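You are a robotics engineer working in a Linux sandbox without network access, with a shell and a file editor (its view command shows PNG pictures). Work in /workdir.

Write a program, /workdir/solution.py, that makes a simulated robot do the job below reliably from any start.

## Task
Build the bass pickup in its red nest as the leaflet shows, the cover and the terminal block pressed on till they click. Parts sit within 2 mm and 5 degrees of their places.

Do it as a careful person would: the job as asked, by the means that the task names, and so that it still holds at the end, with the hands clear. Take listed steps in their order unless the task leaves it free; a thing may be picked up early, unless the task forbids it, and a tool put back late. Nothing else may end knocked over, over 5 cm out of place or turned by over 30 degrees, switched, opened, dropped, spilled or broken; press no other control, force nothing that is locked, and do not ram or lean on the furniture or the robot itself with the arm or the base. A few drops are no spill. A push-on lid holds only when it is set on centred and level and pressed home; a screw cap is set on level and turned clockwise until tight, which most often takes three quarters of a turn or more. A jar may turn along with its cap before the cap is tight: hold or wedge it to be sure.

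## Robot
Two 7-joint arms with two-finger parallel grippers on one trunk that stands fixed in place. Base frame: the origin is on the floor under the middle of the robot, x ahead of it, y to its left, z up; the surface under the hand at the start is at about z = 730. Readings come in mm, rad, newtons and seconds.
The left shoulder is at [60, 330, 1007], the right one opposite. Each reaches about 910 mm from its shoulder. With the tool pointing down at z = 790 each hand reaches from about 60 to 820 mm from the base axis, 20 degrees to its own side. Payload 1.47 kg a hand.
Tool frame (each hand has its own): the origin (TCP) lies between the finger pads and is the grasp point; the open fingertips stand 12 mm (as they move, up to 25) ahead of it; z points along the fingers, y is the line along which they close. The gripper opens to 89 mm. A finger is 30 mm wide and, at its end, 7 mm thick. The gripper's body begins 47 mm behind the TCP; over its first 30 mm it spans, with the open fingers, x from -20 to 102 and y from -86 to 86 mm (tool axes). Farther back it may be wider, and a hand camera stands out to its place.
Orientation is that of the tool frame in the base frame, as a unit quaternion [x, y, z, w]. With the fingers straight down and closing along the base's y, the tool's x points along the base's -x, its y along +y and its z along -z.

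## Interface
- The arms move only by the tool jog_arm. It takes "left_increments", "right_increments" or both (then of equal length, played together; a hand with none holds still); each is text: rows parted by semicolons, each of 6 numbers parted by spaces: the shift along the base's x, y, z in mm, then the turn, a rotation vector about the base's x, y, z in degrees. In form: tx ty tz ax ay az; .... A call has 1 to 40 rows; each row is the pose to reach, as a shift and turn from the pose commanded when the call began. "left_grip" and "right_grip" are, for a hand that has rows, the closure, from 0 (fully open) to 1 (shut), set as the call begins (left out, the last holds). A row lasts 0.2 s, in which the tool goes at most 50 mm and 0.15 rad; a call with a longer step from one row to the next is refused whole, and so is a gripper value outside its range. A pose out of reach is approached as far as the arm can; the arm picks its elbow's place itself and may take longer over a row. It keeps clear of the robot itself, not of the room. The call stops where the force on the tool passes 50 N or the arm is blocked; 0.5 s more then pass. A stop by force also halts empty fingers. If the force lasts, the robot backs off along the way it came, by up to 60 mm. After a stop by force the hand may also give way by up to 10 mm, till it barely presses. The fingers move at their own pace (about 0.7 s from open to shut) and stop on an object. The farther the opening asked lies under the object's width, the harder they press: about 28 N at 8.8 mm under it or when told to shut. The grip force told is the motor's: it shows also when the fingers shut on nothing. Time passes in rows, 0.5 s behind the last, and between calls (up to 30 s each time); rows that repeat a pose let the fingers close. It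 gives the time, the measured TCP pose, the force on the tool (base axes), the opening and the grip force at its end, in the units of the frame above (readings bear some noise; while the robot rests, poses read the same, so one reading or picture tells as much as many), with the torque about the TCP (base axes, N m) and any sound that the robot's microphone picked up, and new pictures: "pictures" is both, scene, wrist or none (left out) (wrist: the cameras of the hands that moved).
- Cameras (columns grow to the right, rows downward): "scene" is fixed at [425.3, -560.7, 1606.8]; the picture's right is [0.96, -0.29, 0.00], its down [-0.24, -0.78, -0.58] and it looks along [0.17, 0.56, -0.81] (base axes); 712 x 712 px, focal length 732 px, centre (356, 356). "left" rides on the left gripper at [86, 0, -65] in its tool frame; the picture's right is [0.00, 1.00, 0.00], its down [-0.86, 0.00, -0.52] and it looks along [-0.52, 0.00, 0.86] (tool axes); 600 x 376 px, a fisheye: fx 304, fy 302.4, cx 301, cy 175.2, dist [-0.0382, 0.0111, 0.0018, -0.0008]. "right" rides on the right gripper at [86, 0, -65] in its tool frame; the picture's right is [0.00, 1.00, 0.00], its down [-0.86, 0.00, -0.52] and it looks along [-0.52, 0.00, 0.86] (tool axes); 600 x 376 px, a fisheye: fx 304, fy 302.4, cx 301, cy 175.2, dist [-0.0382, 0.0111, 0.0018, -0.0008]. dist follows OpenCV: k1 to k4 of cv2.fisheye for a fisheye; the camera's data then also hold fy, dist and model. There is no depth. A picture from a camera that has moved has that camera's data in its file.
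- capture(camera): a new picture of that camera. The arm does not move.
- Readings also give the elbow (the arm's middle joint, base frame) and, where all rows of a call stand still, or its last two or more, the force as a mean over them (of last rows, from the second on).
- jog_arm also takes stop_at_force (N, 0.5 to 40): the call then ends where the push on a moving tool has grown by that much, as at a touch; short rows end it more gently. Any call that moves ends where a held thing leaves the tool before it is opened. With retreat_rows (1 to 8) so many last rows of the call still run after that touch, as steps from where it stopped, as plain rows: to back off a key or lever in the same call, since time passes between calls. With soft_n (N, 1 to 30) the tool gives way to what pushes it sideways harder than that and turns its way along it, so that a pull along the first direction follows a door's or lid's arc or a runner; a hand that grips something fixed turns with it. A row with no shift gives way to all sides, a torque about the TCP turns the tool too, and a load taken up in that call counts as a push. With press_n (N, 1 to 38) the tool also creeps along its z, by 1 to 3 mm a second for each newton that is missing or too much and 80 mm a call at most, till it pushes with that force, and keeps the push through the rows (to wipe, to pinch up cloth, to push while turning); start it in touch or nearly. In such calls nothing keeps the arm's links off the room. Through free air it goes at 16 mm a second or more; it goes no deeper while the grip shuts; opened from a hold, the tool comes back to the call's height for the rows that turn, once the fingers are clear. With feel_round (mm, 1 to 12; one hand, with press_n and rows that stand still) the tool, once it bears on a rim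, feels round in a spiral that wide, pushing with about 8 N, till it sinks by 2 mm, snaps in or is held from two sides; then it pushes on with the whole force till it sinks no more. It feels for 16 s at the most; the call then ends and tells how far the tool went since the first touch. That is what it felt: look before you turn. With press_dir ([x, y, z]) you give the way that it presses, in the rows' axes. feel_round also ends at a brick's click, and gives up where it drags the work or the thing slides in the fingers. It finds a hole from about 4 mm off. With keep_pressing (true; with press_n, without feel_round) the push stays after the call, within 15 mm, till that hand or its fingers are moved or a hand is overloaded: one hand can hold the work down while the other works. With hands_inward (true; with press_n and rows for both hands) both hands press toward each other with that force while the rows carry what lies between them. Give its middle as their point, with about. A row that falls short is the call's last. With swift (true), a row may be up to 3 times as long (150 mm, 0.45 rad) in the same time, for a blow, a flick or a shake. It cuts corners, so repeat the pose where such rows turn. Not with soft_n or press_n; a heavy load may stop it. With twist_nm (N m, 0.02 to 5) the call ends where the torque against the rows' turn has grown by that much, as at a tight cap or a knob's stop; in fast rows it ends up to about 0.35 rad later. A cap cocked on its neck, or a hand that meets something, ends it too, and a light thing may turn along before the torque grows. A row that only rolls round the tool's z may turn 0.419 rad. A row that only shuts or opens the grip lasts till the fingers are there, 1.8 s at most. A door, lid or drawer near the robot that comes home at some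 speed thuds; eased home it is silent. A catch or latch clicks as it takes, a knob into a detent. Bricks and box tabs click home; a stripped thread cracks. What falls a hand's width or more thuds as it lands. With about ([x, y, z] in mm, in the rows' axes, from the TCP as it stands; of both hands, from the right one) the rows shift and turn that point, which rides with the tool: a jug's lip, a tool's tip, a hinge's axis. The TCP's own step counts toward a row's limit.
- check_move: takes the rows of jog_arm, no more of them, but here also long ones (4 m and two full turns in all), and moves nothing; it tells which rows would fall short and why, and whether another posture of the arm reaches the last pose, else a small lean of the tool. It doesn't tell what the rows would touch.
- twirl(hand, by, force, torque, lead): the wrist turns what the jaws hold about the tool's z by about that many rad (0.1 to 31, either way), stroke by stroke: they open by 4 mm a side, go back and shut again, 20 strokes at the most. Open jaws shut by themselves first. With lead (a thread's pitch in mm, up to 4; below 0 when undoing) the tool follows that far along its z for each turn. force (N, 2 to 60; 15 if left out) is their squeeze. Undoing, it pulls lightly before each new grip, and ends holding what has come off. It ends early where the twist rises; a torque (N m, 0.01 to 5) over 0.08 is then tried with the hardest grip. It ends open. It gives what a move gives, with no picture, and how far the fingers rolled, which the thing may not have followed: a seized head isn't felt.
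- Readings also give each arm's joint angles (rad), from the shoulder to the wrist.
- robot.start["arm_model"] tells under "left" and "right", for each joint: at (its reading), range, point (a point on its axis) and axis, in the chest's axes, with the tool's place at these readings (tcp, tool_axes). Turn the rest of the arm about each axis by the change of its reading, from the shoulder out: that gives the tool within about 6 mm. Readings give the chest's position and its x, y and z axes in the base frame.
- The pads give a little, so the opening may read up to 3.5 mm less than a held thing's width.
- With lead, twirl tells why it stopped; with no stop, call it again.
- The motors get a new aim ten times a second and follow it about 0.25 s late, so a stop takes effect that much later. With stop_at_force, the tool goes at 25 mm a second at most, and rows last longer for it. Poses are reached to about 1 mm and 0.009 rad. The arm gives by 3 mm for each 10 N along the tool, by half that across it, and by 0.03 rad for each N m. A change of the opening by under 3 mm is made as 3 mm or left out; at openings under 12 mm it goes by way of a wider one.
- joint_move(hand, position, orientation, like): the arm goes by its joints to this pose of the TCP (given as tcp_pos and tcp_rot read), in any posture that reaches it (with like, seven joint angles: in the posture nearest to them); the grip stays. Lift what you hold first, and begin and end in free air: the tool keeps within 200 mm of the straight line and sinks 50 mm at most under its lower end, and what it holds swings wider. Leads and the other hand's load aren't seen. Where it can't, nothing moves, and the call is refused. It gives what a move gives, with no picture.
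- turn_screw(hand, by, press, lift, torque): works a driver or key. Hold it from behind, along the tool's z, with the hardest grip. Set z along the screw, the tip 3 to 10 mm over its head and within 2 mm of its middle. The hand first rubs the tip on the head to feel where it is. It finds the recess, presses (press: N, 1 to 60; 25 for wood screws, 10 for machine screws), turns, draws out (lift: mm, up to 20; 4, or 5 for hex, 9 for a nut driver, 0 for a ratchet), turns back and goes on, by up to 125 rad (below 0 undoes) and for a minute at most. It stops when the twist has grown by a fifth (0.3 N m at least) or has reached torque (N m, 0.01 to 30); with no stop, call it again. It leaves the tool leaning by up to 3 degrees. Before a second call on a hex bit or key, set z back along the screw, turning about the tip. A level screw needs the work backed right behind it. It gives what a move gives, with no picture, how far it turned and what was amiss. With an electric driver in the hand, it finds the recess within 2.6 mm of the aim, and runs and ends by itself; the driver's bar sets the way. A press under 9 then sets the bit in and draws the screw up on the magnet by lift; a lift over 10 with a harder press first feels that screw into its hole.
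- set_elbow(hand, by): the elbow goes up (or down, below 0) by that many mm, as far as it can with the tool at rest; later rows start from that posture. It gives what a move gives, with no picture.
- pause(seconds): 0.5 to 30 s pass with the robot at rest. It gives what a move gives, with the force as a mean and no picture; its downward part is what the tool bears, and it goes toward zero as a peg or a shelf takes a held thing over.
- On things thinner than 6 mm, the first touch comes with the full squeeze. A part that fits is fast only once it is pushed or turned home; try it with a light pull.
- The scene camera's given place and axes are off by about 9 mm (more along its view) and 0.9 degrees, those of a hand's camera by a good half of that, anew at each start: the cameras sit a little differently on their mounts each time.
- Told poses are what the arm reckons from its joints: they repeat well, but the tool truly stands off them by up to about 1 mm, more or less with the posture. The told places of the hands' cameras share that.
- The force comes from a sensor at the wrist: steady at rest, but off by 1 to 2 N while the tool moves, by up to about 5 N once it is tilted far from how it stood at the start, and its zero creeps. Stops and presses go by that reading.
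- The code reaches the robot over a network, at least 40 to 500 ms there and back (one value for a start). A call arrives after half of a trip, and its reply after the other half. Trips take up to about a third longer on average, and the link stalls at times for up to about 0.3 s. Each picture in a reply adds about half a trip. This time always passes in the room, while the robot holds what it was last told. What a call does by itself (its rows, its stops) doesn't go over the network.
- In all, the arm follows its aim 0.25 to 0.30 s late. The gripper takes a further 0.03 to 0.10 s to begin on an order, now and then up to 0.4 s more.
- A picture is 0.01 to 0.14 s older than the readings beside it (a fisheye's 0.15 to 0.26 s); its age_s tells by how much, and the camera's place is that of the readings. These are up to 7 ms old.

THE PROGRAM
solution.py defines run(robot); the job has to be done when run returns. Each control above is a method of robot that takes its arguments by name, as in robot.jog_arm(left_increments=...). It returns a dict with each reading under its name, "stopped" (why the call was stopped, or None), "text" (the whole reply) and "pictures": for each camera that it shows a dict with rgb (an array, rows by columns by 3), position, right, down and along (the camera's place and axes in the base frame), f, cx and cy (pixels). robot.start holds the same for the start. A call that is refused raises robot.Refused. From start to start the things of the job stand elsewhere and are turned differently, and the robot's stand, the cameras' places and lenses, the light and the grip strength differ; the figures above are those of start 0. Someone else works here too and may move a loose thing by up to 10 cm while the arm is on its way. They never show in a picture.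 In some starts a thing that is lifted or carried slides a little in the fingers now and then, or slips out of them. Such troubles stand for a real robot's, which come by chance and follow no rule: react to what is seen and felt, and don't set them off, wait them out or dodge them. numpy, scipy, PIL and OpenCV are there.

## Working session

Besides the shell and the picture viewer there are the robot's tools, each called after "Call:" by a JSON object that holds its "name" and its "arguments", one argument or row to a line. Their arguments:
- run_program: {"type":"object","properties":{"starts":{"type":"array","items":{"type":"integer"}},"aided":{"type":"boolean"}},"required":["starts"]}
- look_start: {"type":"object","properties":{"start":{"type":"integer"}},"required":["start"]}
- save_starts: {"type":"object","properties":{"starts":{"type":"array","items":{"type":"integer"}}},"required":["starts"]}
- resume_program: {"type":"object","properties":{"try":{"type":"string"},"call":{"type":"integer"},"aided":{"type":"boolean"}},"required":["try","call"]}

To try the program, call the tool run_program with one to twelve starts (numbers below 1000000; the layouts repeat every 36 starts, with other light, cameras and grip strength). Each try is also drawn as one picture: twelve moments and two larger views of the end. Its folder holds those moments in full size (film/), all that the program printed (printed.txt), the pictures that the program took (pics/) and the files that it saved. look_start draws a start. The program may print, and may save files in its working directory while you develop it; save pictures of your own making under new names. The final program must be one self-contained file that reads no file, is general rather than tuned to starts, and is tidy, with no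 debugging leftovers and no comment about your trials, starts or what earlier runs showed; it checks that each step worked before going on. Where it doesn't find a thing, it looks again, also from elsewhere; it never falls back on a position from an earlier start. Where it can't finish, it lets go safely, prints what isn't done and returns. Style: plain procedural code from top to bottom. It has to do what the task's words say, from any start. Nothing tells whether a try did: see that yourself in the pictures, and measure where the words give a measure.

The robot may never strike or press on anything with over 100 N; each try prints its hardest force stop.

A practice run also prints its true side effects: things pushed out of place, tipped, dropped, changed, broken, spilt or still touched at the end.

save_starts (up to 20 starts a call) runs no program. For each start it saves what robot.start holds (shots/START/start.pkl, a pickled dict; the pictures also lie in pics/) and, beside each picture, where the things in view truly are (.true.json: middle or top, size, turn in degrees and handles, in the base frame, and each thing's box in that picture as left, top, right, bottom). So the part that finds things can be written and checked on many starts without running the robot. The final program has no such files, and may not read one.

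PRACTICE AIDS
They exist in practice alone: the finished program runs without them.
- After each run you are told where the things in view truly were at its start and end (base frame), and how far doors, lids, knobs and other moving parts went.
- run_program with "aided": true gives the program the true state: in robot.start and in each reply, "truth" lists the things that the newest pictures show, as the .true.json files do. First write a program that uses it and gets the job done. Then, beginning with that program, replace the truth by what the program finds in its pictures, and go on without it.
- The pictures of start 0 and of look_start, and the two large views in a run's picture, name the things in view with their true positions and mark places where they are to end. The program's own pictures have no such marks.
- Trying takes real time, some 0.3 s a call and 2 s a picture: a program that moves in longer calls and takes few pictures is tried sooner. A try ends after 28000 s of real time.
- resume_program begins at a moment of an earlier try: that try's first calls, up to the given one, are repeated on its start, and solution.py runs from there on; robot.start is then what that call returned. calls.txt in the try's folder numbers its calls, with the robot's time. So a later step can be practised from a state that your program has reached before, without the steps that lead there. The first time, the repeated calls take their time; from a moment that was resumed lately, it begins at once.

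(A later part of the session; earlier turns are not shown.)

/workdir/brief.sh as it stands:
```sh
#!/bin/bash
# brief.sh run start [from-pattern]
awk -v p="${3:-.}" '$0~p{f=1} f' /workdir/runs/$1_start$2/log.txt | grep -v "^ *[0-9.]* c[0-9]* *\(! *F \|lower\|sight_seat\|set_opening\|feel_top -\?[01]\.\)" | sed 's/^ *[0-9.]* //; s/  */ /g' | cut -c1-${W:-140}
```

```bash
cd /workdir && cat src/e_planning.py
```

```text
# ---------------------------------------------------------------- planning a move

# How far the fingertips may reach down a part's side, the deepest first.
DEPTHS = {"baseplate": (4.2,), "spacer": (4.5, 4.0), "magnet": (4.5, 3.3), "cream": (10, 7, 4.5),
          "black": (10, 7, 4.5), "pole": (8.2, 12, 16), "cover": (14, 9), "block": (10.5, 8.5, 6.5),
          "pair of pins": (11,)}
SEAT_TILTS = (0, 7, 14, 20, 26, 33, -7, -14)
TILTS = SEAT_TILTS + (40, 46, -20, -27)
FLIP_TILTS = (48, 52, 56, -22, -26, -30, -34)
SKEWS = (-15, 15, -30, 30, -45, 45)
# Tipped about its length by this much, a slim part falls onto its face when it is let go.
TOPPLING = {"spacer": 34, "magnet": 52, "cream": 52, "black": 52}


def may_fall_short(kind):
    """How far short of their depth the floor may stop the fingertips."""
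    return 2.4 if kind == "baseplate" else 0.8


def snug_opening(width):
    return max(width + 4.5, 12.5)


def on_fingertips(spin, tilt, opening):
    """The tool frame that has the lowest edge of the fingertips at the origin."""
    return turn(Z, spin) @ turn(Y, tilt) @ DOWN @ shift(15 * np.sign(tilt), 0, -fingertip(opening))


def grasps(kind, pose, tilts, crosswise=False, at_end=False):
    """The ways to hold a part that lies as in this pose: costs, tool frames in the part's frame, and its width.

    A positive tilt leans the hand so that its camera rises."""
    rest = inverse(lying(pose)) @ turn(Z, 90 * crosswise)
    length, width, height = np.abs(rest[:3, :3].T) @ SIZE[kind]
    face = np.stack(np.meshgrid(np.arange(0.5 - length / 2, length / 2), [0],
                                np.arange(0.25 - height / 2, height / 2, 0.5)), -1).reshape(-1, 3)
    if kind == "pole":
        face = face[np.abs(face[:, 2 if roll_of(pose) else 0]) < 1.3]
    farthest, step = (16, 8) if length > 30 else (14, 2) if length >= 10 else (12 if crosswise else 8, 4)
    offsets = length / 2 - np.array([8, 14, 20]) if at_end else range(-farthest, farthest + 1, step)
    found = []
    for tilt in tilts:
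        slope = abs(np.sin(np.radians(tilt)))
        for depth in (d for d in DEPTHS[kind] if d < height):
            anchor = min(15, 0.4 * depth / max(slope, 1e-3))
            for offset in offsets:
                hold = (shift(offset, 0, height / 2 - depth + anchor * slope) @ turn(Y, tilt) @ DOWN
                        @ shift(np.sign(tilt) * (15 - anchor), 0, -fingertip(width)))
                on_pad = carry(inverse(hold), face)
                on_pad = (np.abs(on_pad[:, 0]) < 15) & (on_pad[:, 2] < fingertip(width))
                if on_pad.sum() >= 16:
                    cost = (60 / on_pad.sum() + abs(face[on_pad, 0].mean()) / 6 + abs(offset) / 20
                            + (tilt / 12) ** 2 * (1 if tilt > 0 else 2))
                    found += [(cost, rest @ hold), (cost, rest @ turn(Z, 180) @ hold)]
    return np.array([cost for cost, _ in found]), np.array([hold for _, hold in found]), width


def take_cost(hand, takes):
    """Strain, turning from where the hand is, and a penalty near grasps that have failed."""
    def angle_from(other):
        return np.degrees(np.arccos(np.clip((np.sum(takes[..., :3, :3] * other[:3, :3], (-1, -2)) - 1) / 2, -1, 1)))

    cost = np.maximum(strain(hand, takes), strain(hand, raised(takes, 40)))
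    cost = cost + angle_from(tool(hand)) / 200 + (0 if hand == session.get("hand") else 0.6)
    for failed in session["failed"]:
        near = np.linalg.norm(takes[..., :3, 3] - failed[:3, 3], axis=-1) + angle_from(failed)
        cost = cost + 6 * np.exp(-near / 8)
    return cost


def best_move(kind, pose, ways, goals, goal_costs, slide, skew=0):
    """The cheapest way for one hand to take a part and let it go at most `slide` above one of the goals.

    With a skew, the jaws come down at that angle to the part and turn it as they shut."""
    costs, holds, width = ways
    rest, squared, best = obstacles(but=pose), pose @ turn(Z, skew), {"cost": np.inf}
    cannot_turn = skew and lift_needed(raised(squared, 2)[None], SOLIDS[kind], rest[2:])[0] > 0
    if cannot_turn or not len(goals) or not len(holds):
        return best
    wide = width / np.cos(np.radians(skew)) + 36 * abs(np.tan(np.radians(skew))) + 10
    openings = (min(wide, FULL_OPEN),) * 2 if skew else (wide, snug_opening(width))
    spins = spins_of(kind)[:12] if kind == "pole" and not roll_of(pose) else np.array([frame()])
    takes = (squared @ spins)[None] @ holds[:, None]
    take_costs = np.array([take_cost(hand, takes) for hand in HANDS]) + costs[:, None] + abs(skew) / 5
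    bounds = take_costs.min(2)
    for h, g in zip(*np.unravel_index(np.argsort(bounds, axis=None), bounds.shape)):
        if bounds[h, g] + goal_costs.min() >= best["cost"]:
            break
        puts = goals @ holds[g]
        put_costs = goal_costs + np.maximum(strain(HANDS[h], puts), strain(HANDS[h], raised(puts, 25)))
        if bounds[h, g] + put_costs.min() >= best["cost"]:
            continue
        lifts = np.array([lift_needed(takes[g], hand_boxes(width, opening), rest[2:]) for opening in openings])
        short = np.maximum(lift_needed(takes[g], hand_boxes(width, width + 2), bench["floors"]) + 0.4, 0)
        options = np.where((lifts < -0.4) & (short <= may_fall_short(kind)),
                           take_costs[h, g] + 2 * short + [[0], [2]], np.inf)
        o, s = np.unravel_index(options.argmin(), options.shape)
        keep = np.flatnonzero(options[o, s] + put_costs < best["cost"])
        if not len(keep):
            continue
        drops = np.maximum(lift_needed(puts[keep], hand_boxes(width, snug_opening(width)), rest) + 0.4, 0)
        totals = np.where(drops <= slide, options[o, s] + put_costs[keep] + drops * 2 / (slide + 1), np.inf)
        k = totals.argmin()
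        if totals[k] < best["cost"]:
            best = {"cost": totals[k], "hand": HANDS[h], "take": takes[g, s], "up": resting(kind, pose)[0][:3, 2],
                    "opening": openings[o], "grasp": holds[g], "width": width,
                    "goal": goals[keep[k]], "drop": drops[k], "seat": False}
    return best


def seat_of(name):
    return (bench["nest"] if name == "baseplate" else pose_in_nest("baseplate")) @ SEATS[name]


def free_spots(name, pose, roll):
    """Poses on the bare mat, with their costs, from which the next move of a part with this roll is easy."""
    kind = kind_of(name)
    level = bench["nest"][2, 3] - NEST_HEIGHT
    rest = obstacles(but=pose)
    points = level_grid((420, 720, -320, 321), level + 4, 10.0).reshape(-1, 3)
    room = np.minimum(gap_to(points, rest[2:]), bare_around(points))
    awkward = np.maximum(45 - room, 0) / 10 + np.hypot(points[:, 0] - 520, points[:, 1] / 2) / 80
    chosen = []
    for k in np.argsort(np.where(room > 20, awkward, np.inf))[:np.sum(room > 20)]:
        if len(chosen) < 40 and all(np.linalg.norm(points[k] - points[j]) > 28 for j in chosen):
            chosen.append(k)
    rolled = turn(Y, roll)
    goals = np.array([shift(*points[k, :2], level + half_height(kind, rolled)) @ turn(Z, yaw) @ rolled
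                      for k in chosen for yaw in range(0, 360, 30)]).reshape(-1, 4, 4)
    seat = seat_of(name)
    hands = HANDS if roll else [min(HANDS, key=lambda hand: np.linalg.norm(to_shoulder(hand, seat @ DOWN)))]
    hold_costs, holds, width = grasps(kind, rolled, (52,) if roll else (0,))
    onward = np.full(len(goals), np.inf)
    for hold in [hold for hold in holds[np.argsort(hold_costs)] if (turn(Y, max(roll - 90, 0)) @ hold)[2, 2] < 0][:2]:
        clear = lift_needed(goals @ hold, hand_boxes(width, width + 14), rest) < 0
        onward = np.minimum(onward, np.where(clear, np.min([strain(hand, goals @ hold) for hand in hands], 0), np.inf))
    corners = corners_of(kind) @ goals[:, :3, :3].transpose(0, 2, 1) + goals[:, None, :3, 3]
    free = (bare_around(corners).min(1) > 2) & (lift_needed(goals, moved(frame(), SOLIDS[kind][:1], 5), rest[2:]) < 0)
    costs = np.repeat(awkward[chosen], 12) + onward + np.where(free, 0, np.inf)
    return goals[np.isfinite(costs)], costs[np.isfinite(costs)]


def laid(kind, spots, tipped):
    """The poses that a part has when it is tipped at these spots, where it would stand upright."""
    return raised(spots @ tipped, half_height(kind, tipped) - SIZE[kind][2] / 2)


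def plan_righting(name, pose):
    """A move that topples a slim part from its side onto a face, or else brings it where there is room for that."""
    kind, by_ends = kind_of(name), kind_of(name) == "spacer"
    spots, costs = free_spots(name, pose, 0)
    moves = [best_move(kind, way, grasps(kind, way, SEAT_TILTS, by_ends),
                       laid(kind, spots, turn(X, TOPPLING[kind] * np.sign(way[2, 1]))), costs, 2.0)
             for way in (pose, pose @ turn(X, 180))]
    elsewhere = costs + 20 * (np.linalg.norm(spots[:, :2, 3] - pose[:2, 3], axis=1) < 40)
    moves.append(best_move(kind, pose, grasps(kind, pose, TILTS), laid(kind, spots, lying(pose)), elsewhere + 30, 2.0))
    move = min(moves, key=lambda move: move["cost"])
    return move if np.isfinite(move["cost"]) else None


def plan_from(name, pose):
    """The next move for a part: to its seat if a hand can do that well, else to a better pose on the mat."""
    kind, roll = kind_of(name), roll_of(pose)
    if on_side(pose):
        return plan_righting(name, pose)
    if roll:
        goals, costs = free_spots(name, pose, roll - 90)
        short = goals @ turn(Y, 12 if kind == "block" else 7)
        short[:, 2, 3] += 1.0
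        onward = best_move(kind, pose, grasps(kind, pose, FLIP_TILTS), np.concatenate([goals, short]),
                           np.r_[costs, costs + 2], 3.0 if kind == "block" else 1.5)
        if np.isfinite(onward["cost"]):
            return onward
    else:
        seats = seat_of(name) @ spins_of(kind)
        onward = best_move(kind, pose, grasps(kind, pose, SEAT_TILTS), seats, np.zeros(len(seats)), SLIDE[kind])
        onward["seat"] = True
        if onward["cost"] < 10:
            return onward
    usual, (goals, costs) = grasps(kind, pose, TILTS), free_spots(name, pose, roll)
    moves = [best_move(kind, pose, usual, goals, costs + 3, 1.0), onward]
    if min(move["cost"] for move in moves) > 15:
        if kind in ("block", "pole", *BARS):
            moves.append(best_move(kind, pose, grasps(kind, pose, TILTS, True), goals, costs + 3, 1.0))
        if kind == "baseplate":
            hold_costs, holds, width = grasps("pair of pins", pose, TILTS)
            by_pins = [(hold_costs, shift(MIDDLE + end, 0, 10) @ holds, width) for end in (PIN, -PIN)]
            moves += [best_move(kind, pose, ways, goals, costs + 3, 1.0) for ways in by_pins]
        if is_slim(kind):
            moves += [best_move(kind, pose, usual, goals, costs + 3, 1.0, skew) for skew in SKEWS]
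    if min(move["cost"] for move in moves) > 30 and is_slim(kind):
        moves.append(best_move(kind, pose, grasps(kind, pose, TILTS, at_end=True), goals, costs + 8, 1.0))
    move = min(moves, key=lambda move: move["cost"])
    return move if np.isfinite(move["cost"]) else None


def plan_by_ends(name, pose):
    """A move that lifts a bar off the nest by its ends, which works even when it is wedged in a pocket; or None."""
    kind, lie = kind_of(name), lying(pose)
    if abs(pose[2, 0]) < 0.12:
        pose = frame(pose[:3, 3]) @ turn(Z, heading(pose[:3, 0])) @ lie
    if gap_to(pose[None, :3, 3], moved(pose_in_nest("baseplate"), SOLIDS["baseplate"][:1]))[0] < 2.5:
        pose = raised(pose, max(seat_of(name)[2, 3] + 1 - pose[2, 3], 0))
    spots, costs = free_spots(name, pose, 0)
    move = best_move(kind, pose, grasps(kind, pose, TILTS, True), laid(kind, spots, lie), costs, 1.0)
    return move if move["cost"] < 9 else None


def plan(name, pose):
    """The next move for a part, or None. The jaws can square a slim part that is tipped about its length."""
    kind = kind_of(name)
    if not is_slim(kind):
        return plan_from(name, pose)
    rest, _ = resting(kind, pose)
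    bank = np.degrees(np.arctan2(rest[2, 1], rest[2, 2]))
    squared = pose @ turn(X, -bank)
    move = plan_by_ends(name, squared) if kind in BARS and over_nest(pose[:3, 3]) else None
    if move is None and abs(bank) > 15 and kind != "spacer":
        move = plan_from(name, pose)
    return move or plan_from(name, squared)


def plan_aside(name, move, held, origin):
    """A pose on the mat at which a hand can let go of the part that it holds; at worst, the one that it came from."""
    goals, costs = free_spots(name, None, 0)
    goals, costs = np.concatenate([goals, [origin]]), np.r_[costs, 30]
    puts = goals @ inverse(held)
    drops = lift_needed(puts, hand_boxes(move["width"], move["width"] + 12), obstacles())
    return goals[np.argmin(costs + np.minimum(strain(move["hand"], puts), 99) + 10 * np.maximum(drops, 0))]


def in_the_way(name, pose):
    """The name of another loose part without which this one could be grasped, or None. It becomes next of its kind."""
    for kind, other in {kind_of(other): other for other in reversed(missing())}.items():
        poses = loose[kind]
        for near in (near for near in poses if kind != kind_of(name) and np.linalg.norm((near - pose)[:2, 3]) < 130):
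            rest = loose[kind] = others(kind, near)
            freed = plan(name, pose)
            loose[kind] = poses
            if freed and plan(other, near):
                loose[kind] = [near, *rest]
                return other
    return None


def plan_pull(name, pose):
    """A hand, its opening and the frames between which a fingertip in a bobbin's hole pulls it clear; or None."""
    kind, rest, opening = kind_of(name), obstacles(but=pose), 17
    if kind not in BOBBINS or abs(pose[2, 2]) < 0.97:
        return None
    ways = np.array(list(product((-30, -15, 0, 15, 30), (45, 35, 55), (1, -1))))
    fingers = np.array([on_fingertips(spin, tilt, opening) @ shift(y=side * (opening / 2 + 3.3))
                        for spin, tilt, side in ways])
    best = (20, None)
    for end, length in product((0, 180), (30, 55, 80, 110)):
        facing = frame(pose[:3, 3]) @ turn(Z, heading(pose[:3, 0]) + end)
        starts = facing @ shift(HOLES[-1], 0, SIZE[kind][2] / 2 - 3.5) @ fingers
        steps = np.array([frame(facing[:3, 0] * length * part) for part in np.linspace(0, 1, 7)])
        if lift_needed(steps @ pose, moved(frame(), SOLIDS[kind], -1.5), rest[2:]).max() > 0:
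            continue
        blocked = np.max([lift_needed(step @ starts, hand_boxes(opening, opening), rest) for step in steps], 0) > -1
        costs = np.array([take_cost(hand, starts) + strain(hand, steps[-1] @ starts) for hand in HANDS])
        costs = np.where(blocked, np.inf, costs + np.abs(ways - (0, 45, 0)) @ (0.05, 0.1, 0) + length / 40)
        onward = plan(name, steps[-1] @ pose) if costs.min() < best[0] else None
        if onward and costs.min() + onward["cost"] / 3 < best[0]:
            h, k = np.unravel_index(costs.argmin(), costs.shape)
            best = (costs.min() + onward["cost"] / 3, (HANDS[h], opening, starts[k], steps[-1] @ starts[k]))
    return best[1]


def plan_push(name, pose):
    """A hand, its opening and the frames between which it shoves a part to where it can be grasped; or None."""
    kind, rest, shut = kind_of(name), obstacles(), hand_boxes(0, 0)
    fixed, body = bench["leaflet"] + bench["racks"] + assembly(), moved(frame(), SOLIDS[kind][:1], -1.5)
    rested, sizes = resting(kind, pose)
    ways = np.array(list(product((4, 12), (0, 4, -4), range(0, 360, 90), (0, 15, 30))))
    ends = list(product((15, -15), (8, -8), [fingertip(0)]))
    fingers = np.array([shift(-carry(finger, ends)[:, 0].max(), aside) @ finger
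                        for _, aside, spin, tilt in ways for finger in [on_fingertips(spin, tilt, 0)]])
    backs = np.array([shift(-back) for back in ways[:, 0]])
    best = (np.inf, None)
    for length, quarter in product((10, 20, 40, 65, 95, 125), range(4)):
        facing = frame(pose[:3, 3]) @ turn(Z, heading(rested[:3, 1]) - 90 + 90 * quarter)
        behind = facing @ shift(-sizes[quarter % 2] / 2)
        starts, touching = behind @ backs @ fingers, behind @ fingers
        steps = np.array([frame(facing[:3, 0] * length * part) for part in np.linspace(0, 1, 7)[1:]])
        path = steps @ pose
        bumps = [lift_needed(path, body, boxes).max() for boxes in (rest[2:], fixed)]
        falls = on_mat(pose[:3, 3]) and not on_mat(path[-1][:3, 3], 25)
        cost = np.maximum([*bumps, falls], 0) @ (0.5, 3, 20) + length / 20 + length * facing[0, 0] / 60
        if cost >= best[0]:
            continue
        blocked = np.max([lift_needed(starts, shut, rest + moved(pose, SOLIDS[kind], 1.0)),
                          *[lift_needed(step @ touching, shut, rest) for step in steps]], 0) > 0
        costs = np.array([take_cost(hand, starts) + strain(hand, steps[-1] @ touching) for hand in HANDS])
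        costs = np.where(blocked, np.inf, costs + cost + np.abs(ways) @ (0.1, 0.2, 0, 0.1))
        if costs.min() < best[0]:
            h, k = np.unravel_index(costs.argmin(), costs.shape)
            onward = [plan(name, frame(facing[:3, 0] * miss) @ path[-1]) for miss in (-3, 3)]
            cramped = max(25 - gap_to(carry(path[-1], corners_of(kind)), rest[2:]).min(), 0) / 4
            cost = costs.min() + sum(min(move["cost"], 30) / 5 if move else 15 + cramped for move in onward)
            if cost < best[0]:
                best = (cost, (HANDS[h], 0, starts[k], steps[-1] @ touching[k]))
    return best[1]
```

```bash
cd /workdir && cat src/f_work.py
```

```text
# ---------------------------------------------------------------- looking about

def look_at(point, distance, sights=(Z,), hands=HANDS, yaw=None):
    """A view of a point, or None if no camera can be brought to it."""
    hand, pose = viewpoint(hands, np.asarray(point, float), distance, sights, yaw)
    return travel(hand, pose, FULL_OPEN, look=True)["view"] if hand else None


def survey_bench():
    """Look over the whole bench, calibrate both hand cameras on the nest, and find the parts."""
    views = []
    for x, height in ((620, 1045), (560, 1090)):
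        views += [travel(hand, survey_pose(hand, x, y, height), FULL_OPEN, look=True)["view"]
                  for hand, ys in (("left", (270, 130, -10)), ("right", (-290, -140, 10))) for y in ys]
        for hand in HANDS:
            arms[hand]["tint"] = mat_tint([view for view in views if view["hand"] == hand])
        rough = rough_nest(views)
        if rough is not None:
            break
    else:
        return False
    bench["nest"] = rough
    map_bench(views)
    nests = {}
    for hand in HANDS:
        views += filter(None, [look_at(rough[:3, 3], 200, hands=[hand], yaw=yaw) for yaw in (160 * SIDE[hand], 0)])
        nests[hand] = calibrate(hand, [view for view in views if view["hand"] == hand], rough)
    bench["nest"] = frame(np.mean([nest[:3, 3] for nest, _ in nests.values()], 0),
                          best_of(nests.values())[0][:3, :3])
    for hand in HANDS:
        arms[hand]["offset"] = bench["nest"][:3, 3] - nests[hand][0][:3, 3]
    map_bench(views)
    map_parts(views)
    return True


def search_bench():
    """Find the loose parts anew, from lower down and from other places than at first."""
    places = [(x, y * side, TABLE) for side in (1, -1)
              for x, y in ((520, 0), (520, 200), (560, 400), (780, 330), (740, 110))]
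    map_parts([view for view in (look_at(place, 250) for place in places) if view])


def pick_out(view, kind, place, on_nest, tried):
    """Measure from both flanks what resembles a part in a view, and note it if it is one. Returns whether it is."""
    found = candidates([view], kind, around(frame(place), 190), 9, on_nest=on_nest)
    found.sort(key=lambda item: np.linalg.norm(item[1][:2, 3] - place[:2]) / 500 - item[0])
    found = [pose for score, pose in found if score > (0.55 if kind == "pole" else 0.3) and is_new(kind, pose)
             and all(np.linalg.norm((pose - other)[:2, 3]) > 14 for other in tried)]
    for rough in found[:2]:
        flanks = [look_at(rough[:3, 3], 165, [Z + side * 0.65 * rough[:3, 1]]) for side in (1, -1)]
        merit, pose = judge([view, *filter(None, flanks)], kind, rough, fallen=True)
        if merit > (0.7 if kind == "pole" and on_nest else 0.5) and is_new(kind, pose):
            loose[kind].insert(0, pose)
            return True
        tried.append(rough)
    return False


def search_near(kind, place):
    """Look for a part that has fallen or been moved near a place. Returns whether it was found.

    Much in the nest resembles a pole: one is sought there last, and only once a pole has gone astray."""
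    views, tried = [], []
    for sight in (Z, Z + 0.5 * Y, Z - 0.5 * Y):
        view = look_at((*place[:2], TABLE + MAT_HEIGHT), 260, [sight])
        views += [view] if view else []
        if view and pick_out(view, kind, place, kind != "pole", tried):
            return True
    if kind != "pole" or kind not in session["astray"] or len(views) < 2:
        return False
    perched = perched_poles(views)[:1]
    loose[kind] = perched + loose[kind]
    return bool(perched) or any(pick_out(view, kind, place, True, tried) for view in views)


def forget(kind, pose):
    loose[kind] = others(kind, pose)


def update(view, kind, pose):
    """Bring a loose part up to date with a view, or by a search. Returns its pose, or None if it isn't where it was."""
    seen = examine(view, kind, pose) if view else None
    forget(kind, pose)
    if seen is not None and np.linalg.norm((seen - pose)[:3, 3]) < 12:
        loose[kind].insert(0, seen)
        map_poles([view], around(seen, 90), 0.72)
        return seen
    if seen is None and len(loose[kind]) >= still_wanted(kind):
        return None
    if search_near(kind, (pose if seen is None else seen)[:3, 3]):
        return loose[kind][0] if np.linalg.norm((loose[kind][0] - pose)[:3, 3]) < 4 else None
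    if seen is not None:
        loose[kind].insert(0, seen)
    return None


def lookout(move):
    """A pose short of a grasp from which the hand's camera sees the part, or None."""
    tilt = np.degrees(np.arcsin(move["take"][2, 0]))
    for part in (1, 0.5, 0):
        pose = move["take"] @ shift(z=20) @ turn(Y, part * (np.clip(tilt, 0, 35) - tilt)) @ shift(z=-65)
        clear = lift_needed(pose[None], hand_boxes(12, look_opening(move)), obstacles())[0] < -5
        if clear and strain(move["hand"], pose) < np.inf:
            return pose
    return None


def look_opening(move):
    return min(move["opening"] + 35, FULL_OPEN)


def reach_for(name):
    """Bring a hand over a loose part. Returns the pose and the move that a fresh look bears out.

    The pose is None if no such part is found, the move if no hand can grasp it."""
    kind = kind_of(name)
    for look in range(6):
        if not loose[kind]:
            break
        poses = [pose for pose in loose[kind] if over_nest(pose[:3, 3])] or loose[kind]
        planned = ((pose, plan(name, pose)) for pose in poses)
        pose, move = next((pair for pair in planned if pair[1]), (poses[0], None))
        if kind == "block" and roll_of(pose) % 180:
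            pose = update(look_at(pose[:3, 3], 135, [Z + s * 0.85 * pose[:3, 2] for s in (1, -1)]), kind, pose)
            if pose is None:
                continue
            move = plan(name, pose)
        stand = lookout(move) if move else None
        view = (look_at(pose[:3, 3], 165) if stand is None
                else travel(move["hand"], stand, look_opening(move), look=True)["view"])
        seen = update(view, kind, pose)
        if seen is not None and np.linalg.norm((seen - pose)[:3, 3]) < 4:
            fresh = plan(name, seen)
            if (look > 1 or stand is None or fresh["hand"] == view["hand"]) if fresh else move is None:
                return seen, fresh
    return None, None


# ---------------------------------------------------------------- handling

def lower(hand, goal, force, slow=4.0, up=Z):
    """Go down to a goal, slowly at the end, and stop at a touch."""
    start, near = aim(hand), raised(goal, slow, up)
    if (start - near)[:3, 3] @ up > 1:
        frames = between(start, near, 5) + between(near, goal, 1.2)
    else:
        frames = between(start, goal, 1.2)
    return jog(hand, frames + [goal], stop_at_force=force)


def rise(hand, height, opening=None, look=False):
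    """Go straight up, gently at first."""
    steps = [step for step in (1.5, 4, 9, 18, 32) if step < height] + [height]
    return jog(hand, [raised(aim(hand), step) for step in steps], opening, look)


def set_opening(hand, opening):
    return jog(hand, [aim(hand)], opening)


def is_held(move):
    return -4.5 < arms[move["hand"]]["width"] - move["width"] < 3


def feel_top(kind, pose, move):
    """Touch a bar's top with a fingertip, if there is room. Returns the grasp at the height felt, or None."""
    hand, probe, shut = move["hand"], move["take"] @ shift(y=3.8), hand_boxes(0, 0)
    top = raised(probe, lift_needed(probe[None], shut, moved(move["take"] @ inverse(move["grasp"]), SOLIDS[kind]))[0])
    if lift_needed(top[None], shut, obstacles(but=pose))[0] > 0:
        return move["take"]
    travel(hand, raised(top, 18), 0)
    lower(hand, raised(top, -8), 1.5, 19)
    higher = (tool(hand) - top)[2, 3]
    jog(hand, between(aim(hand), raised(aim(hand), 6), 3))
    return raised(move["take"], higher) if -6 < higher < 4 else None


def take(kind, pose, move):
    """Grasp a part and lift it. Returns its pose in the tool's frame, or None if it isn't held."""
    hand, up = move["hand"], move["up"]
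    goal = feel_top(kind, pose, move) if kind in BARS else move["take"]
    if goal is not None:
        travel(hand, raised(goal, 22, up), move["opening"])
        set_opening(hand, move["opening"])
        touched = lower(hand, goal, 3, up=up)["stopped"]
        if np.linalg.norm((tool(hand) - goal)[:3, 3]) < 2 + may_fall_short(kind):
            if touched:
                rise(hand, max(fingertip(move["width"]) - fingertip(move["opening"]) - 0.8, 0.3))
            set_opening(hand, 0)
            if is_held(move):
                held = inverse(tool(hand)) @ goal @ inverse(move["grasp"])
                held[1, 3] = 0
                forget(kind, pose)
                rise(hand, 18)
                return held
            set_opening(hand, move["opening"])
    session["failed"].append(move["take"])
    rise(hand, 32)
    return None


def push(name, pose):
    """Pull or shove a part that can't be grasped into the clear. Returns where it may be now."""
    planned = plan_pull(name, pose) or plan_push(name, pose)
    if planned is None:
        return pose[:3, 3]
    hand, opening, start, end = planned
    session["failed"].append(start)
    travel(hand, raised(start, 25), opening)
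    touched, way = lower(hand, start, 2, 12)["stopped"], (end - start)[:3, 3]
    if opening:
        jog(hand, [aim(hand)] * 3 + between(aim(hand), frame(way) @ aim(hand), 4), press_n=5, press_dir=[0, 0, -1])
    else:
        if touched:
            rise(hand, 1.5)
        jog(hand, between(aim(hand), frame(way) @ aim(hand), 4), stop_at_force=6)
        jog(hand, between(aim(hand), frame(-4 * unit(way)) @ aim(hand), 3))
    place = (pose + tool(hand) - start)[:3, 3]
    rise(hand, 32)
    return place


def bring(kind, move, held, goal, height):
    """Carry a held part to that height over a goal. Returns a view there, or None if the part was lost."""
    if not is_held(move):
        return None
    reply = travel(move["hand"], raised(goal @ inverse(held), height), load=moved(held, SOLIDS[kind], 2), look=True)
    return reply["view"] if is_held(move) else None


def let_go(move, opening):
    set_opening(move["hand"], opening)
    rise(move["hand"], 20)


def set_down(kind, move, held, goal):
    """Stand a held part on the bench for another grasp. Returns whether it got there."""
    hand = move["hand"]
    view = bring(kind, move, held, goal, 22)
    if view is None:
        return False
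    seen, share = sight_held(view, kind, held)
    held = seen if share > 0.6 * USUAL_SHARE[kind] else held
    jog(hand, between(aim(hand), raised(goal @ inverse(held), 12), 10))
    lower(hand, raised(goal @ inverse(held), -4), 2.5, 8)
    lie = lying(goal)
    rest = tool(hand) @ held @ inverse(lie)
    if abs(goal[2, 1]) > 0.6:
        set_opening(hand, snug_opening(move["width"]))
        jog(hand, between(aim(hand), aim(hand) @ shift(z=-20), 4))
    let_go(move, move["width"] + 12)
    rise(hand, 25)
    level = goal[2, 3] - half_height(kind, goal) + half_height(kind, lie)
    loose[kind].insert(0, shift(*rest[:2, 3], level) @ turn(Z, heading(rest[:3, 1]) - 90) @ lie)
    return True


def line_up(name, move, grasped, view):
    """Bring a held part exactly over its seat, just clear of what guides it.

    Returns the tool frame that would seat it, or None if it was lost."""
    kind, hand = kind_of(name), move["hand"]
    for look in range(4):
        held, _ = sight_held(view, kind, grasped)
        part = view_tool(view) @ held
        seats = sight_seat(view, name, moved(part, SOLIDS[kind], 0.7)) @ spins_of(kind)
        seat = max(seats, key=lambda pose: np.sum(pose[:3, :3] * part[:3, :3]))
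        errors = carry(part, corners_of(kind)) - carry(raised(seat, ENTRY[kind] + 3), corners_of(kind))
        done = look == 3 or np.linalg.norm(errors, axis=1).max() < 2
        over = raised(seat @ inverse(held), ENTRY[kind] + 3)
        view = jog(hand, between(aim(hand), over, 4), look=not done)["view"]
        if not is_held(move):
            return None
        if done:
            return seat @ inverse(held)


def ease_off(hand, idle):
    """Give way sideways till the held part no longer bears on its guides, which would tip it as the jaws open."""
    for _ in range(3):
        sideways = (arms[hand]["force"] - idle) * (X + Y)
        if np.linalg.norm(sideways) > 2.2:
            jog(hand, [frame(0.14 * sideways) @ aim(hand)] * 3)


def feel_in(name, move, goal):
    """Lower a part that is lined up, and feel for its seat if it meets a rim. Returns whether it went in."""
    kind, hand = kind_of(name), move["hand"]
    clicks, idle = session["clicks"], arms[hand]["force"]
    surely = move["drop"] + SURELY_IN[kind]

    def is_in(height):
        error = (tool(hand) - goal)[:3, 3]
        return (error[2] < height and np.hypot(*error[:2]) < 4.5 and is_held(move)) or session["clicks"] > clicks

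    lower(hand, raised(goal, move["drop"] - 1.5), 3, ENTRY[kind] + 6)
    for width, height in ((3, surely), (5, max(surely, 1.3))):
        if not is_held(move) or is_in(height):
            break
        jog(hand, [aim(hand)] * 2, press_n=FEEL_FORCE.get(kind, 4), feel_round=width, press_dir=[0, 0, -1])
        ease_off(hand, idle)
    return is_in(max(surely, 1.3))


def insert(name, move, held, origin):
    """Put a held part in its seat, or else back on the mat. Returns "in", "back" or "lost".

    The first time that a part doesn't show in the fingers as it was grasped, it goes back at once."""
    kind, hand = kind_of(name), move["hand"]
    view = bring(kind, move, held, move["goal"], ENTRY[kind] + 10)
    askew = view and name not in session["askew"] and sight_held(view, kind, held)[1] < 0.6 * USUAL_SHARE[kind]
    session["askew"] += [name] if askew else []
    for _ in range(0 if askew else 2):
        goal = line_up(name, move, held, view) if view else None
        if goal is None:
            return "lost"
        if feel_in(name, move, goal):
            let_go(move, snug_opening(move["width"]))
            return "in"
        if not is_held(move):
            return "lost"
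        view = rise(hand, goal[2, 3] + ENTRY[kind] + 6 - aim(hand)[2, 3], look=True)["view"]
    return "back" if set_down(kind, move, held, plan_aside(name, move, held, origin)) else "lost"


def press_home(name):
    """Press on a part with the fingertips till it clicks. Returns whether it did."""
    kind, clicks = kind_of(name), session["clicks"]
    opening, spins = (37, (0, 180)) if kind == "cover" else (0, (90, 270))
    top = seat_of(name) @ shift(z=SIZE[kind][2] / 2)
    poses = np.array([top @ on_fingertips(spin, tilt, opening) for tilt in (0, 10, 20) for spin in spins])
    blocked = lift_needed(raised(poses, 1), hand_boxes(opening, opening), obstacles()) > 0
    costs = np.array([take_cost(hand, poses) + 50 * blocked + np.repeat([0, 3, 6], 2) for hand in HANDS])
    h, p = np.unravel_index(costs.argmin(), costs.shape)
    hand, goal = HANDS[h], poses[p]
    view = travel(hand, raised(goal, 18), opening, look=True)["view"]
    goal = sight_seat(view, name, moved(seat_of(name), SOLIDS[kind], 1.0)) @ inverse(seat_of(name)) @ goal
    jog(hand, between(aim(hand), raised(goal, 12), 4))
    lower(hand, raised(goal, -1), 3, 8)
    for force in (22, 37):
        if session["clicks"] == clicks:
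            jog(hand, [aim(hand)] * 8, press_n=force, press_dir=[0, 0, -1])
    rise(hand, 20)
    return session["clicks"] > clicks


def is_seated(kind, offset, share):
    """Whether a sighting shows a part in its seat. A bar, or a part that should have clicked, gets less room."""
    errors = carry(offset, corners_of(kind)) - corners_of(kind)
    return (share > 0.5 * USUAL_SHARE[kind] and np.abs(errors[:, :2]).max() < 1.8 and offset[2, 3] > -2.8
            and errors[:, 2].max() < (1.2 if kind in CLICKING + BARS else 2.0 + 0.01 * SIZE[kind][0]))


def check_spacers(view):
    """Note as loose again a spacer that was tipped while the magnet went in beside it."""
    for name in ("spacer 1", "spacer 2"):
        if is_tipped(view, pose_in_nest(name)):
            loose["spacer"].insert(0, pose_in_nest(name))
            fitted["magnet"] = SEATS["magnet"]
            del fitted[name]


def check(name):
    """Look at a part that has been let go. Note it as fitted if it sits in its seat, else as loose."""
    kind, seat, hands = kind_of(name), seat_of(name), [session["hand"]]
    views = [rise(session["hand"], 18, FULL_OPEN, look=True)["view"]]
    if kind in BARS:
        views += filter(None, [look_at(seat[:3, 3], 125, [Z + side * 0.8 * seat[:3, 1] for side in (1, -1)], hands)])
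    sightings = [sight_fitted(views, name)]
    if not is_seated(kind, *sightings[0]):
        other_side = 2 * Z - unit((camera(views[-1]) - seat)[:3, 3] * (1, 1, 0))
        view = look_at(seat[:3, 3], 135, [other_side], hands)
        sightings += [sight_fitted(views * (kind in BARS) + [view], name)] if view else []
    if is_seated(kind, *sightings[-1]):
        offset = sightings[-1][0]
        fitted[name] = (SEATS[name] @ shift(*np.clip(offset[:2, 3], -0.8, 0.8))
                        @ turn(Z, np.clip(heading(offset[:3, 0]), -1, 1)))
        if kind == "magnet":
            check_spacers(aligned(views[0], name))
        return True
    offset, share = best_of(sightings)
    session["astray"].add(kind)
    if share > 0.6 * USUAL_SHARE[kind]:
        loose[kind].insert(0, seat @ offset)
    else:
        search_near(kind, seat[:3, 3])
    return False


def install(name, aside=False):
    """Fit one part, or only move it aside, out of another's way. Returns whether that is done."""
    kind, searches, misses, cleared = kind_of(name), 0, 0, 0
    for _ in range(4 if aside else 12):
        pose, move = reach_for(name)
        if aside and move is None:
            break
        if pose is None:
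            searches += 1
            if searches > 2:
                break
            if not search_near(kind, bench["nest"][:3, 3]):
                search_bench()
            continue
        neighbour = in_the_way(name, pose) if move is None and cleared < 2 else None
        if neighbour:
            cleared += 1
            install(neighbour, aside=True)
            continue
        if move is None or misses == 2:
            forget(kind, pose)
            search_near(kind, push(name, pose))
            misses = 0
            continue
        held, clicks = take(kind, pose, move), session["clicks"]
        if held is None:
            misses += 1
            forget(kind, pose)
            search_near(kind, pose[:3, 3])
            continue
        if kind == "spacer" and move["seat"] and arms[move["hand"]]["width"] > SPACER_WIDTH:
            move = {**move, "seat": False, "goal": plan_aside(name, move, held, pose) @ turn(X, 90)}
            held = held @ turn(X, 90)
        elif aside and move["seat"]:
            move = {**move, "seat": False, "goal": plan_aside(name, move, held, pose)}
        if move["seat"]:
            outcome = insert(name, move, held, pose)
        else:
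            outcome = "back" if set_down(kind, move, held, move["goal"]) else "lost"
        if outcome == "lost":
            session["astray"].add(kind)
            place = (tool(move["hand"]) @ held)[:3, 3]
            set_opening(move["hand"], snug_opening(move["width"]))
            if kind in CLICKING or np.linalg.norm(place[:2] - seat_of(name)[:2, 3]) > 5:
                search_near(kind, place)
            elif check(name):
                return True
        elif outcome == "in":
            if kind in CLICKING and (session["clicks"] > clicks or press_home(name)):
                fitted[name] = SEATS[name]
                return True
            if check(name):
                return True
        elif aside:
            return True
    return False


def stand_clear(hand):
    """Put down whatever a hand still holds, and take the hand away from the work."""
    if arms[hand]["squeeze"] > 8 and arms[hand]["width"] > 2:
        lower(hand, raised(aim(hand), TABLE - aim(hand)[2, 3]), 3)
        set_opening(hand, arms[hand]["width"] + 8)
        rise(hand, 32)
    park(hand)


def run(robot):
    try:
        get_ready(robot)
        if survey_bench():
            for _ in range(len(SEATS) + 4):
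                if not missing() or not install(missing()[0]):
                    break
    except (robot.Refused, RuntimeError) as trouble:
        print("Had to stop:", trouble)
    if "hand" in session:
        stand_clear(session["hand"])
    print("Not done: " + ", ".join(missing()) if missing() else "The pickup is built.")
```

```bash
cd /workdir && for s in 365 373 376; do echo "== $s"; ./brief.sh 038 $s "install pole 7 True" | cut -c1-160 | head -60; done; cat lg2.py; cat t120.py | head -50
```

```text
== 365
c290 install pole 7 True ==========
c295 judge pole [ 710.91 -20.9 764.38 -121.1 12.43 121.1 ] 0.00
c297 judge pole [ 718.89 -8.01 795.65 -122.3 10.2 122.3 ] 0.00
c300 judge pole [673.37 -70.11 744.71 -0.23 90. 0.23] 0.28
c300 search_near pole False 
c312 map_parts baseplate: block:[ 607 -310 745]L cream: cover:[510 -29 746] magnet: spacer: black: pole:[ 938 -392 735]L
c312 plan pole 8 NONE at [ 938.5 -392.5 734.71 0. 90. 0. ]
c313 examine pole #313 NONE
c316 search_near pole False 
c321 judge pole [711.13 -24.42 775.25 7.02 89.8 -7.02] 0.00
c323 judge pole [677.51 -70.25 744.71 0.01 90. -0.01] 0.24
c323 search_near pole False 
c335 map_parts baseplate: block:[ 608 -309 745]L cream: cover:[510 -29 746] magnet: spacer: black: pole:[ 937 -392 735]L
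c335 plan pole 8 NONE at [ 937. -392.5 734.71 0. 90. 0. ]
c336 examine pole #336 NONE
c339 search_near pole False 
c339 install pole 8 False ==========
c340 cpu 105 elbow (597.9, 332) nest [702.49 23.01 762.21]
== 373
c329 install pole 7 True ==========
c334 judge pole [ 657.92 -122.44 756.99 0. 0. 0. ] 0.00
c336 judge pole [597.61 43.9 747.15 0.16 90. -0.16] 0.15
c338 judge pole [ 666.83 -113.29 790.1 -124.31 6.27 124.31] 0.00
c340 judge pole [ 659.55 -141.61 744.64 -86.88 55.93 86.88] 0.00
c342 judge pole [ 678.29 -200.15 777.07 -3.13 89.96 3.13] 0.00
c344 judge pole [ 679.4 -220.13 744.64 -0.1 90. 0.1 ] 0.22
c346 judge pole [ 668.71 -152.59 804.44 0. 0. 0. ] 0.00
c346 search_near pole False 
c358 map_parts baseplate: block:[ 782 -462 746]L cream: cover:[526 -98 750] magnet: spacer: black: pole:
c361 judge pole [ 658.54 -120.89 759.14 0. 0. 0. ] 0.00
c365 judge pole [600.52 41.42 752.64 0.39 90. -0.39] 0.39
c367 judge pole [ 673.84 -123.1 779.75 -123.42 8.04 123.42] 0.00
c369 judge pole [ 667.13 -110.71 793.67 -126.27 2.19 126.27] 0.00
c371 judge pole [ 677.82 -225.11 744.64 2.48 89.98 -2.48] 0.13
c373 judge pole [ 668.84 -132.85 787.97 -116.69 20.05 116.69] 0.00
c375 judge pole [ 675.78 -151.66 799.86 0. 0. 0. ] 0.00
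c375 search_near pole False 
c387 map_parts baseplate: block:[ 782 -463 746]L cream: cover:[526 -98 749] magnet: spacer: black: pole:
c387 install pole 8 False ==========
c388 cpu 79 elbow (553.1, 3) nest [ 702.81 -127.25 762.14]
== 376
c275 install pole 7 True ==========
c278 judge pole [ 753.41 -150.21 750.92 0. 0. 0. ] 0.38
c282 judge pole [ 733.85 -118.6 799.98 0. 0. 0. ] 0.00
c284 judge pole [ 676.08 -225.18 744.42 -0.29 90. 0.29] 0.18
c286 judge pole [ 740.43 -141.49 771.78 -126.05 2.67 126.05] 0.00
c288 judge pole [ 673.97 -203.51 764.1 -8.52 89.71 8.52] 0.58
c290 judge pole [ 740.34 -168.11 793.89 0. 0. 0. ] 0.00
c290 search_near pole False 
c302 map_parts baseplate: block:[ 596 -353 744]L cream: cover:[ 505 -234 744] magnet: spacer: black: pole:
c306 judge pole [ 753. -149.45 750.92 0. 0. 0. ] 0.60
c306 search_near pole True [ 753. -149.45 750.92 0. 0. 0. ]
c307 examine pole #307 [ 750.78 -146.99 750.92] d[-2.22 2.46 0. ] lean 0
c307 plan pole 8 NONE at [ 750.78 -146.99 750.92 0. 0. 0. ]
c307 plan pole 8 NONE at [ 750.78 -146.99 750.92 0. 0. 0. ]
c308 examine pole #308 NONE
c313 judge pole [ 747.93 -139.11 744.42 -67.38 70.48 67.38] 0.00
c315 judge pole [ 745.83 -159.85 788.51 -121.05 12.54 121.05] 0.00
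c317 judge pole [664.99 -24.88 744.42 -0.74 90. 0.74] 0.11
c317 search_near pole False 
c317 install pole 8 False ==========
c318 cpu 76 elbow (553.0, 3) nest [ 702.78 -126.79 761.92]
exec(open('/workdir/lg.py').read())
def cases():
    out=[]
    for d in sorted(glob.glob('runs/0[12][0-9]_*')):
        if int(d[5:8])<16 or not glob.glob(d+'/log.pkl'): continue
        for i,e in enumerate(getlog(d)):
            if e['fn']=='candidates' and len(e['state'][4][0])==2 and len(e['state'][4])==4 and e['state'][4][2]!=WORK: out.append((d,i,e))
    return out
def truths(views,kind):
    T={}
    for v in views:
        for t in v['truth'] or []:
            if truth_kind(t)==kind: T[tuple(t['centre'])]=t
    return list(T.values())
import os
def bar_cases():
    out=[]
    for d in sorted(glob.glob('/workdir/runs/01[3-8]_*')):
        if not glob.glob(d+'/log.pkl'): continue
        last=None
        for e in getlog(d):
            if e['fn']=='take': last=e
            if e['fn']=='sight_held':
                if last is not None and e['state'][4][1] in('spacer','magnet'): out.append((d,e))
                last=None
    return out
def ends_of(k):
    m=EDGES[k]; return m[(np.abs(m[:,0])>30.9)&(np.abs(m[:,4])>0.9)]
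def end_shares(v,k,P):
    r=[]
    for s in (1,-1):
        m=ends_of(k); m=m[(m[:,0]*s*(inverse(view_tool(v))@P)[0,0]>0)]
        m=np.vstack([m,m,m])
        r.append(fit([v],m,P,[0.01]*6,(1.5,))[1])
    return r
import sys; sys.argv=sys.argv[:1]
exec(open('/workdir/lg2.py').read())
d=rundir(37,333); L=getlog(d); C=[e for e in L if e['fn']=='candidates' and e['state'][4][3]==9]
m=[e for e in getlog(rundir(32,333)) if e['fn']=='map_parts'][0]
session.update(failed=[],hand='right',askew=[],clicks=0)
for calls in ([e["call"] for e in C if 305<=e["call"]<=318][:3],):
    g=[next(e for e in C if e['call']==c) for c in calls]
    views=[restore(d,e)[0][0] for e in g]; bench['bare']=np.float32(m['bare']); t0=time.time()
    P=perched_poles(views); print([p[:3,3] for p in P],'%.1fs'%(time.time()-t0))
    for p in P:
        mv=plan('pole 5',p); print(' plan',mv and (round(mv['cost'],1),mv['seat']))
        for e in L:
            if e['fn'] in('judge','examine','sight_fitted','sight_held') and calls[0]<e['call']<calls[0]+0:
                vs=e['state'][4][0]; vs=vs if isinstance(vs,list) else [vs]
                for v in vs[-2:]:
                    c=carry(inverse(camera(v)),p[:3,3])
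                    if np.linalg.norm(c)<200 and unit(c)[2]>0.85:
                        v=fill(d,v); r=judge([v],'pole',p,p); print('   ',v['id'],round(np.linalg.norm(c)),'%.2f'%r[0],(r[1]-p)[:3,3])
for e in [e for e in L if e['fn']=='plan' and e['result'] is None and e['call'] in (160,794,827,861,870,905)][:40:3]:
    n,p=restore(d,e); bench['bare']=np.float32(m['bare']); mv=plan(n,p); print(e['call'],p[:3,3].round(),mv and (round(mv['cost'],1),mv['width']))
```

```bash
cd /workdir && cat dbg.py; cat drops.py dp1.py; nproc
```

```text
# ---- development logging
import pickle, copy, time as _time, traceback
np.set_printoptions(precision=2, suppress=True, linewidth=220)
LOG = []; ST = {'t': 0, 'n': 0, 'truth': None, 'call': 0, 'out': None, 'flags': []}
def _six(P): return np.r_[P[:3, 3], turn_between(frame(), P)]
def _p(*a):
    if ST['out'] is None: ST['out'] = open('log.txt', 'w')
    print('%6.1f c%d' % (ST['t'], ST['call']), *a, flush=True, file=ST['out'])
_note = note
def note(reply):
    V = _note(reply)
    ST['t'] = reply.get('time_s', 0)
    if reply is not session['robot'].start: ST['call'] += 1
    if reply.get('truth'): ST['truth'] = reply['truth']
    extra = {k[-28:]: reply[k] for k in reply if any(w in k for w in ('sound', 'heard', 'reach', 'micro', 'first touch'))}
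    stop = str(reply.get('stopped') or '').split(': ', 1)[-1].split(';')[0].replace('the force on the tool changed by as much as was asked', '')
    if stop or extra:
        h = session.get('hand'); _p('   !', stop[:110], str(extra)[:200] if extra else '', 'F', arms[h]['force'] if h else '', 'w', arms[h]['width'] if h else '')
    for v in V.values(): v['id'] = ST['call']; v['truth'] = reply.get('truth'); v['time'] = ST['t']; v['sum'] = int(v['rgb'].sum())
    ST['reply'] = reply
    ST.setdefault('t0', ST['t'])
    if ST['t'] - ST['t0'] > globals().get('CAP', 1700) and not ST.get('capped'): ST['capped'] = True; raise RuntimeError('dev time cap')
    if 'left_elbow' in reply and reply['left_elbow'][1] > ST.get('elbow', (0,))[0]: ST['elbow'] = (reply['left_elbow'][1], ST['call'])
    return V
def _slim(a):
    if isinstance(a, dict) and 'rgb' in a: return {k: a[k] for k in a if k not in ('rgb', 'light', 'colours')}
    if isinstance(a, (list, tuple)) and a and isinstance(a[0], dict): return [_slim(x) for x in a]
    return a
def _wrap(fn, show=None, keeping=False):
    if fn not in globals(): return
    f = globals()[fn]
    def g(*a, **k):
        keep = keeping is True or (keeping and k.get(keeping))
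        if keep: state = copy.deepcopy((arms, {k: v for k, v in bench.items() if k != 'bare'}, loose, fitted, [_slim(x) for x in a]))
        r = f(*a, **k)
        if keep: LOG.append({'fn': fn, 'state': state, 'result': r, 't': ST['t'], 'call': ST['call'], 'hand': session.get('hand')})
        if fn == 'map_parts': LOG[-1]['bare'] = bench['bare'].astype(np.uint8); LOG[-1]['loose'] = copy.deepcopy(loose); LOG[-1]['racks'] = copy.deepcopy(bench['racks'])
        if show:
            try: s = show(r, *a, **({} if fn != 'judge' else k))
            except Exception as e: s = 'show failed %r' % e
            if s: _p(fn, s)
        return r
    globals()[fn] = g
def _tilt(P): return np.degrees(np.arcsin(P[2, 0]))
_wrap('calibrate', lambda r, h, *a: '%s %s %.2f %s' % (h, _six(r[0]), r[1], _six(inverse(MOUNT) @ arms[h]['mount'])))
_wrap('map_parts', lambda r, *a: ' '.join('%s:%s' % (k, ','.join(str(p[:3, 3].round().astype(int)) + ('L' if roll_of(p) else '') for p in v)) for k, v in loose.items()), True)
_wrap('examine', lambda r, v, k, g: '%s #%d ' % (k, v['id']) + ('NONE' if r is None else '%s d%s lean %.0f' % (r[:3, 3], (r - g)[:3, 3], lean(r[:3, 2]))), True)
_wrap('plan', lambda r, n, p: '' if r else '%s NONE at %s' % (n, _six(p)), True)
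_wrap('take', lambda r, k, p, m: '%s %s tilt %.0f cost %.1f drop %.1f open %.0f seat %s w %.1f %s' % (k, m['hand'], _tilt(m['take']), m['cost'], m['drop'], m['opening'], m['seat'], arms[m['hand']]['width'], 'FAILED' if r is None else ''), True)
def _sh(r, v, k, held, *a):
    ST['part'] = view_tool(v) @ r[0]
    return '%s #%d %s %.2f' % (k, v['id'], _six(inverse(held) @ r[0]), r[1])
_wrap('sight_held', _sh, True)
def _ss(r, v, n, hid):
    s = '   d%s' % _six(inverse(seat_of(n)) @ r)
    if ST.get('part') is not None:
        q = max(r @ spins_of(kind_of(n)), key=lambda p: np.sum(p[:3, :3] * ST['part'][:3, :3])); s += ' err %s' % _six(inverse(q) @ ST['part']); ST['part'] = None
    return s
_wrap('sight_seat', _ss, True)
_wrap('sight_fitted', lambda r, v, n: '%s #%d %s %.2f' % (n, v[-1]['id'], _six(r[0]), r[1]), True)
_wrap('lower', lambda r, h, g, *a: '%s left %s F %s' % ('touch' if r['stopped'] else 'free', (tool(h) - g)[:3, 3], arms[h]['force']))
_wrap('set_opening', lambda r, h, o: 'shut to %.1f' % arms[h]['width'] if o == 0 else '')
_wrap('feel_top', lambda r, k, p, m: 'NONE' if r is None else '%.1f' % (r - m['take'])[2, 3])
_wrap('feel_in', lambda r, n, m, g: '%s %s %s drop %.1f' % (n, r, (tool(m['hand']) - g)[:3, 3], m['drop']))
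_ease = ease_off
def ease_off(h, i):
    f = arms[h]['force'] - i; _ease(h, i)
    if np.hypot(*f[:2]) > 2.2: _p('ease', f, arms[h]['force'] - i)
_wrap('press_home', lambda r, n: '%s %s' % (n, r))
_wrap('insert', lambda r, n, *a: '' if r == 'in' else '%s %s' % (n, r))
_wrap('set_down', lambda r, k, *a: '%s %s' % (k, r))
_wrap('install', lambda r, n: '%s %s ==========' % (n, r))
_wrap('in_the_way', lambda r, n, p: '%s: %s' % (n, r))
_wrap('search_near', lambda r, k, *a: '%s %s %s' % (k, r, _six(loose[k][0]) if r else ''))
_wrap('check', lambda r, n: '' if r else n + ' NOT SEATED')
_wrap('judge', lambda r, v, k, *a, **kw: ('%s %s %.2f' % (k, _six(r[1]), r[0])) if kw.get('fallen') else '', 'fallen')
_wrap('candidates', None, True)
for _f in ('plan_push', 'plan_pull'): _wrap(_f, lambda r, k, p: '%s %s: %s' % (k, p[:3, 3], r and (r[0], r[2][:3, 3].round(), r[2][:3, 2], (r[3] - r[2])[:2, 3].round())), True)
_run = run
def run(robot):
    t0 = _time.process_time()
    try: _run(robot)
    except Exception:
        _p(traceback.format_exc()); print('CRASH', traceback.format_exc()[-80:])
    _p('cpu %.0f' % (_time.process_time() - t0), 'elbow', ST.get('elbow'), 'nest', bench['nest'][:3, 3] if 'nest' in bench else None)
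    try:
        r = robot.capture(camera='scene'); LOG.append({'fn': 'end', 'truth': r.get('truth'), 'nest': bench.get('nest')})
    except Exception as e: _p('capture', e)
    pickle.dump(LOG, open('log.pkl', 'wb'))


# ---- development only: let parts fall on purpose to exercise the recovery
DROPS = {'todo': None}
_travel0, _install0 = travel, install
def install(name, aside=False):
    if DROPS['todo'] is None:
        DROPS['rng'] = np.random.default_rng(int(abs(bench['nest'][:3, 3].sum()) * 1e4) % 100000)
    DROPS['todo'] = DROP_PLAN.get(name, 0)
    if name == STOP_AT: raise RuntimeError('test ends')
    return _install0(name, aside=aside)
def travel(hand, goal, opening=None, load=(), look=False):
    if not load or not DROPS['todo'] or np.linalg.norm(goal[:2, 3] - bench['nest'][:2, 3]) > 80:
        return _travel0(hand, goal, opening, load, look)
    DROPS['todo'] -= 1
    width = arms[hand]['width']
    rows = safe_route(hand, goal, hand_boxes(width, width) + list(load))
    far = [np.linalg.norm(r[:2, 3] - goal[:2, 3]) for r in rows]
    at = DROPS['rng'].uniform(0, 70)
    k = max(1, next(i for i, d in enumerate(far) if d <= at))
    reply = jog(hand, rows[:k])
    if reply['stopped']: return reply
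    here = aim(hand); share = DROPS['rng'].uniform(0, 1)
    mid = frame(here[:3, 3] + share * (rows[k][:3, 3] - here[:3, 3]), here[:3, :3]) if k < len(rows) else here
    jog(hand, [mid] + between(mid, rows[min(k + 1, len(rows) - 1)], 30)[:3], width + 10)
    _p('DROP at %s' % tool(hand)[:3, 3])
    jog(hand, between(aim(hand), raised(aim(hand), 12), 6))
    reply = jog(hand, [aim(hand)] * 2, 0)
    reply['view'] = None
    return reply
DROP_PLAN = {'pole 3': 1, 'pole 7': 1}
STOP_AT = None
CAP = 1400
2
```

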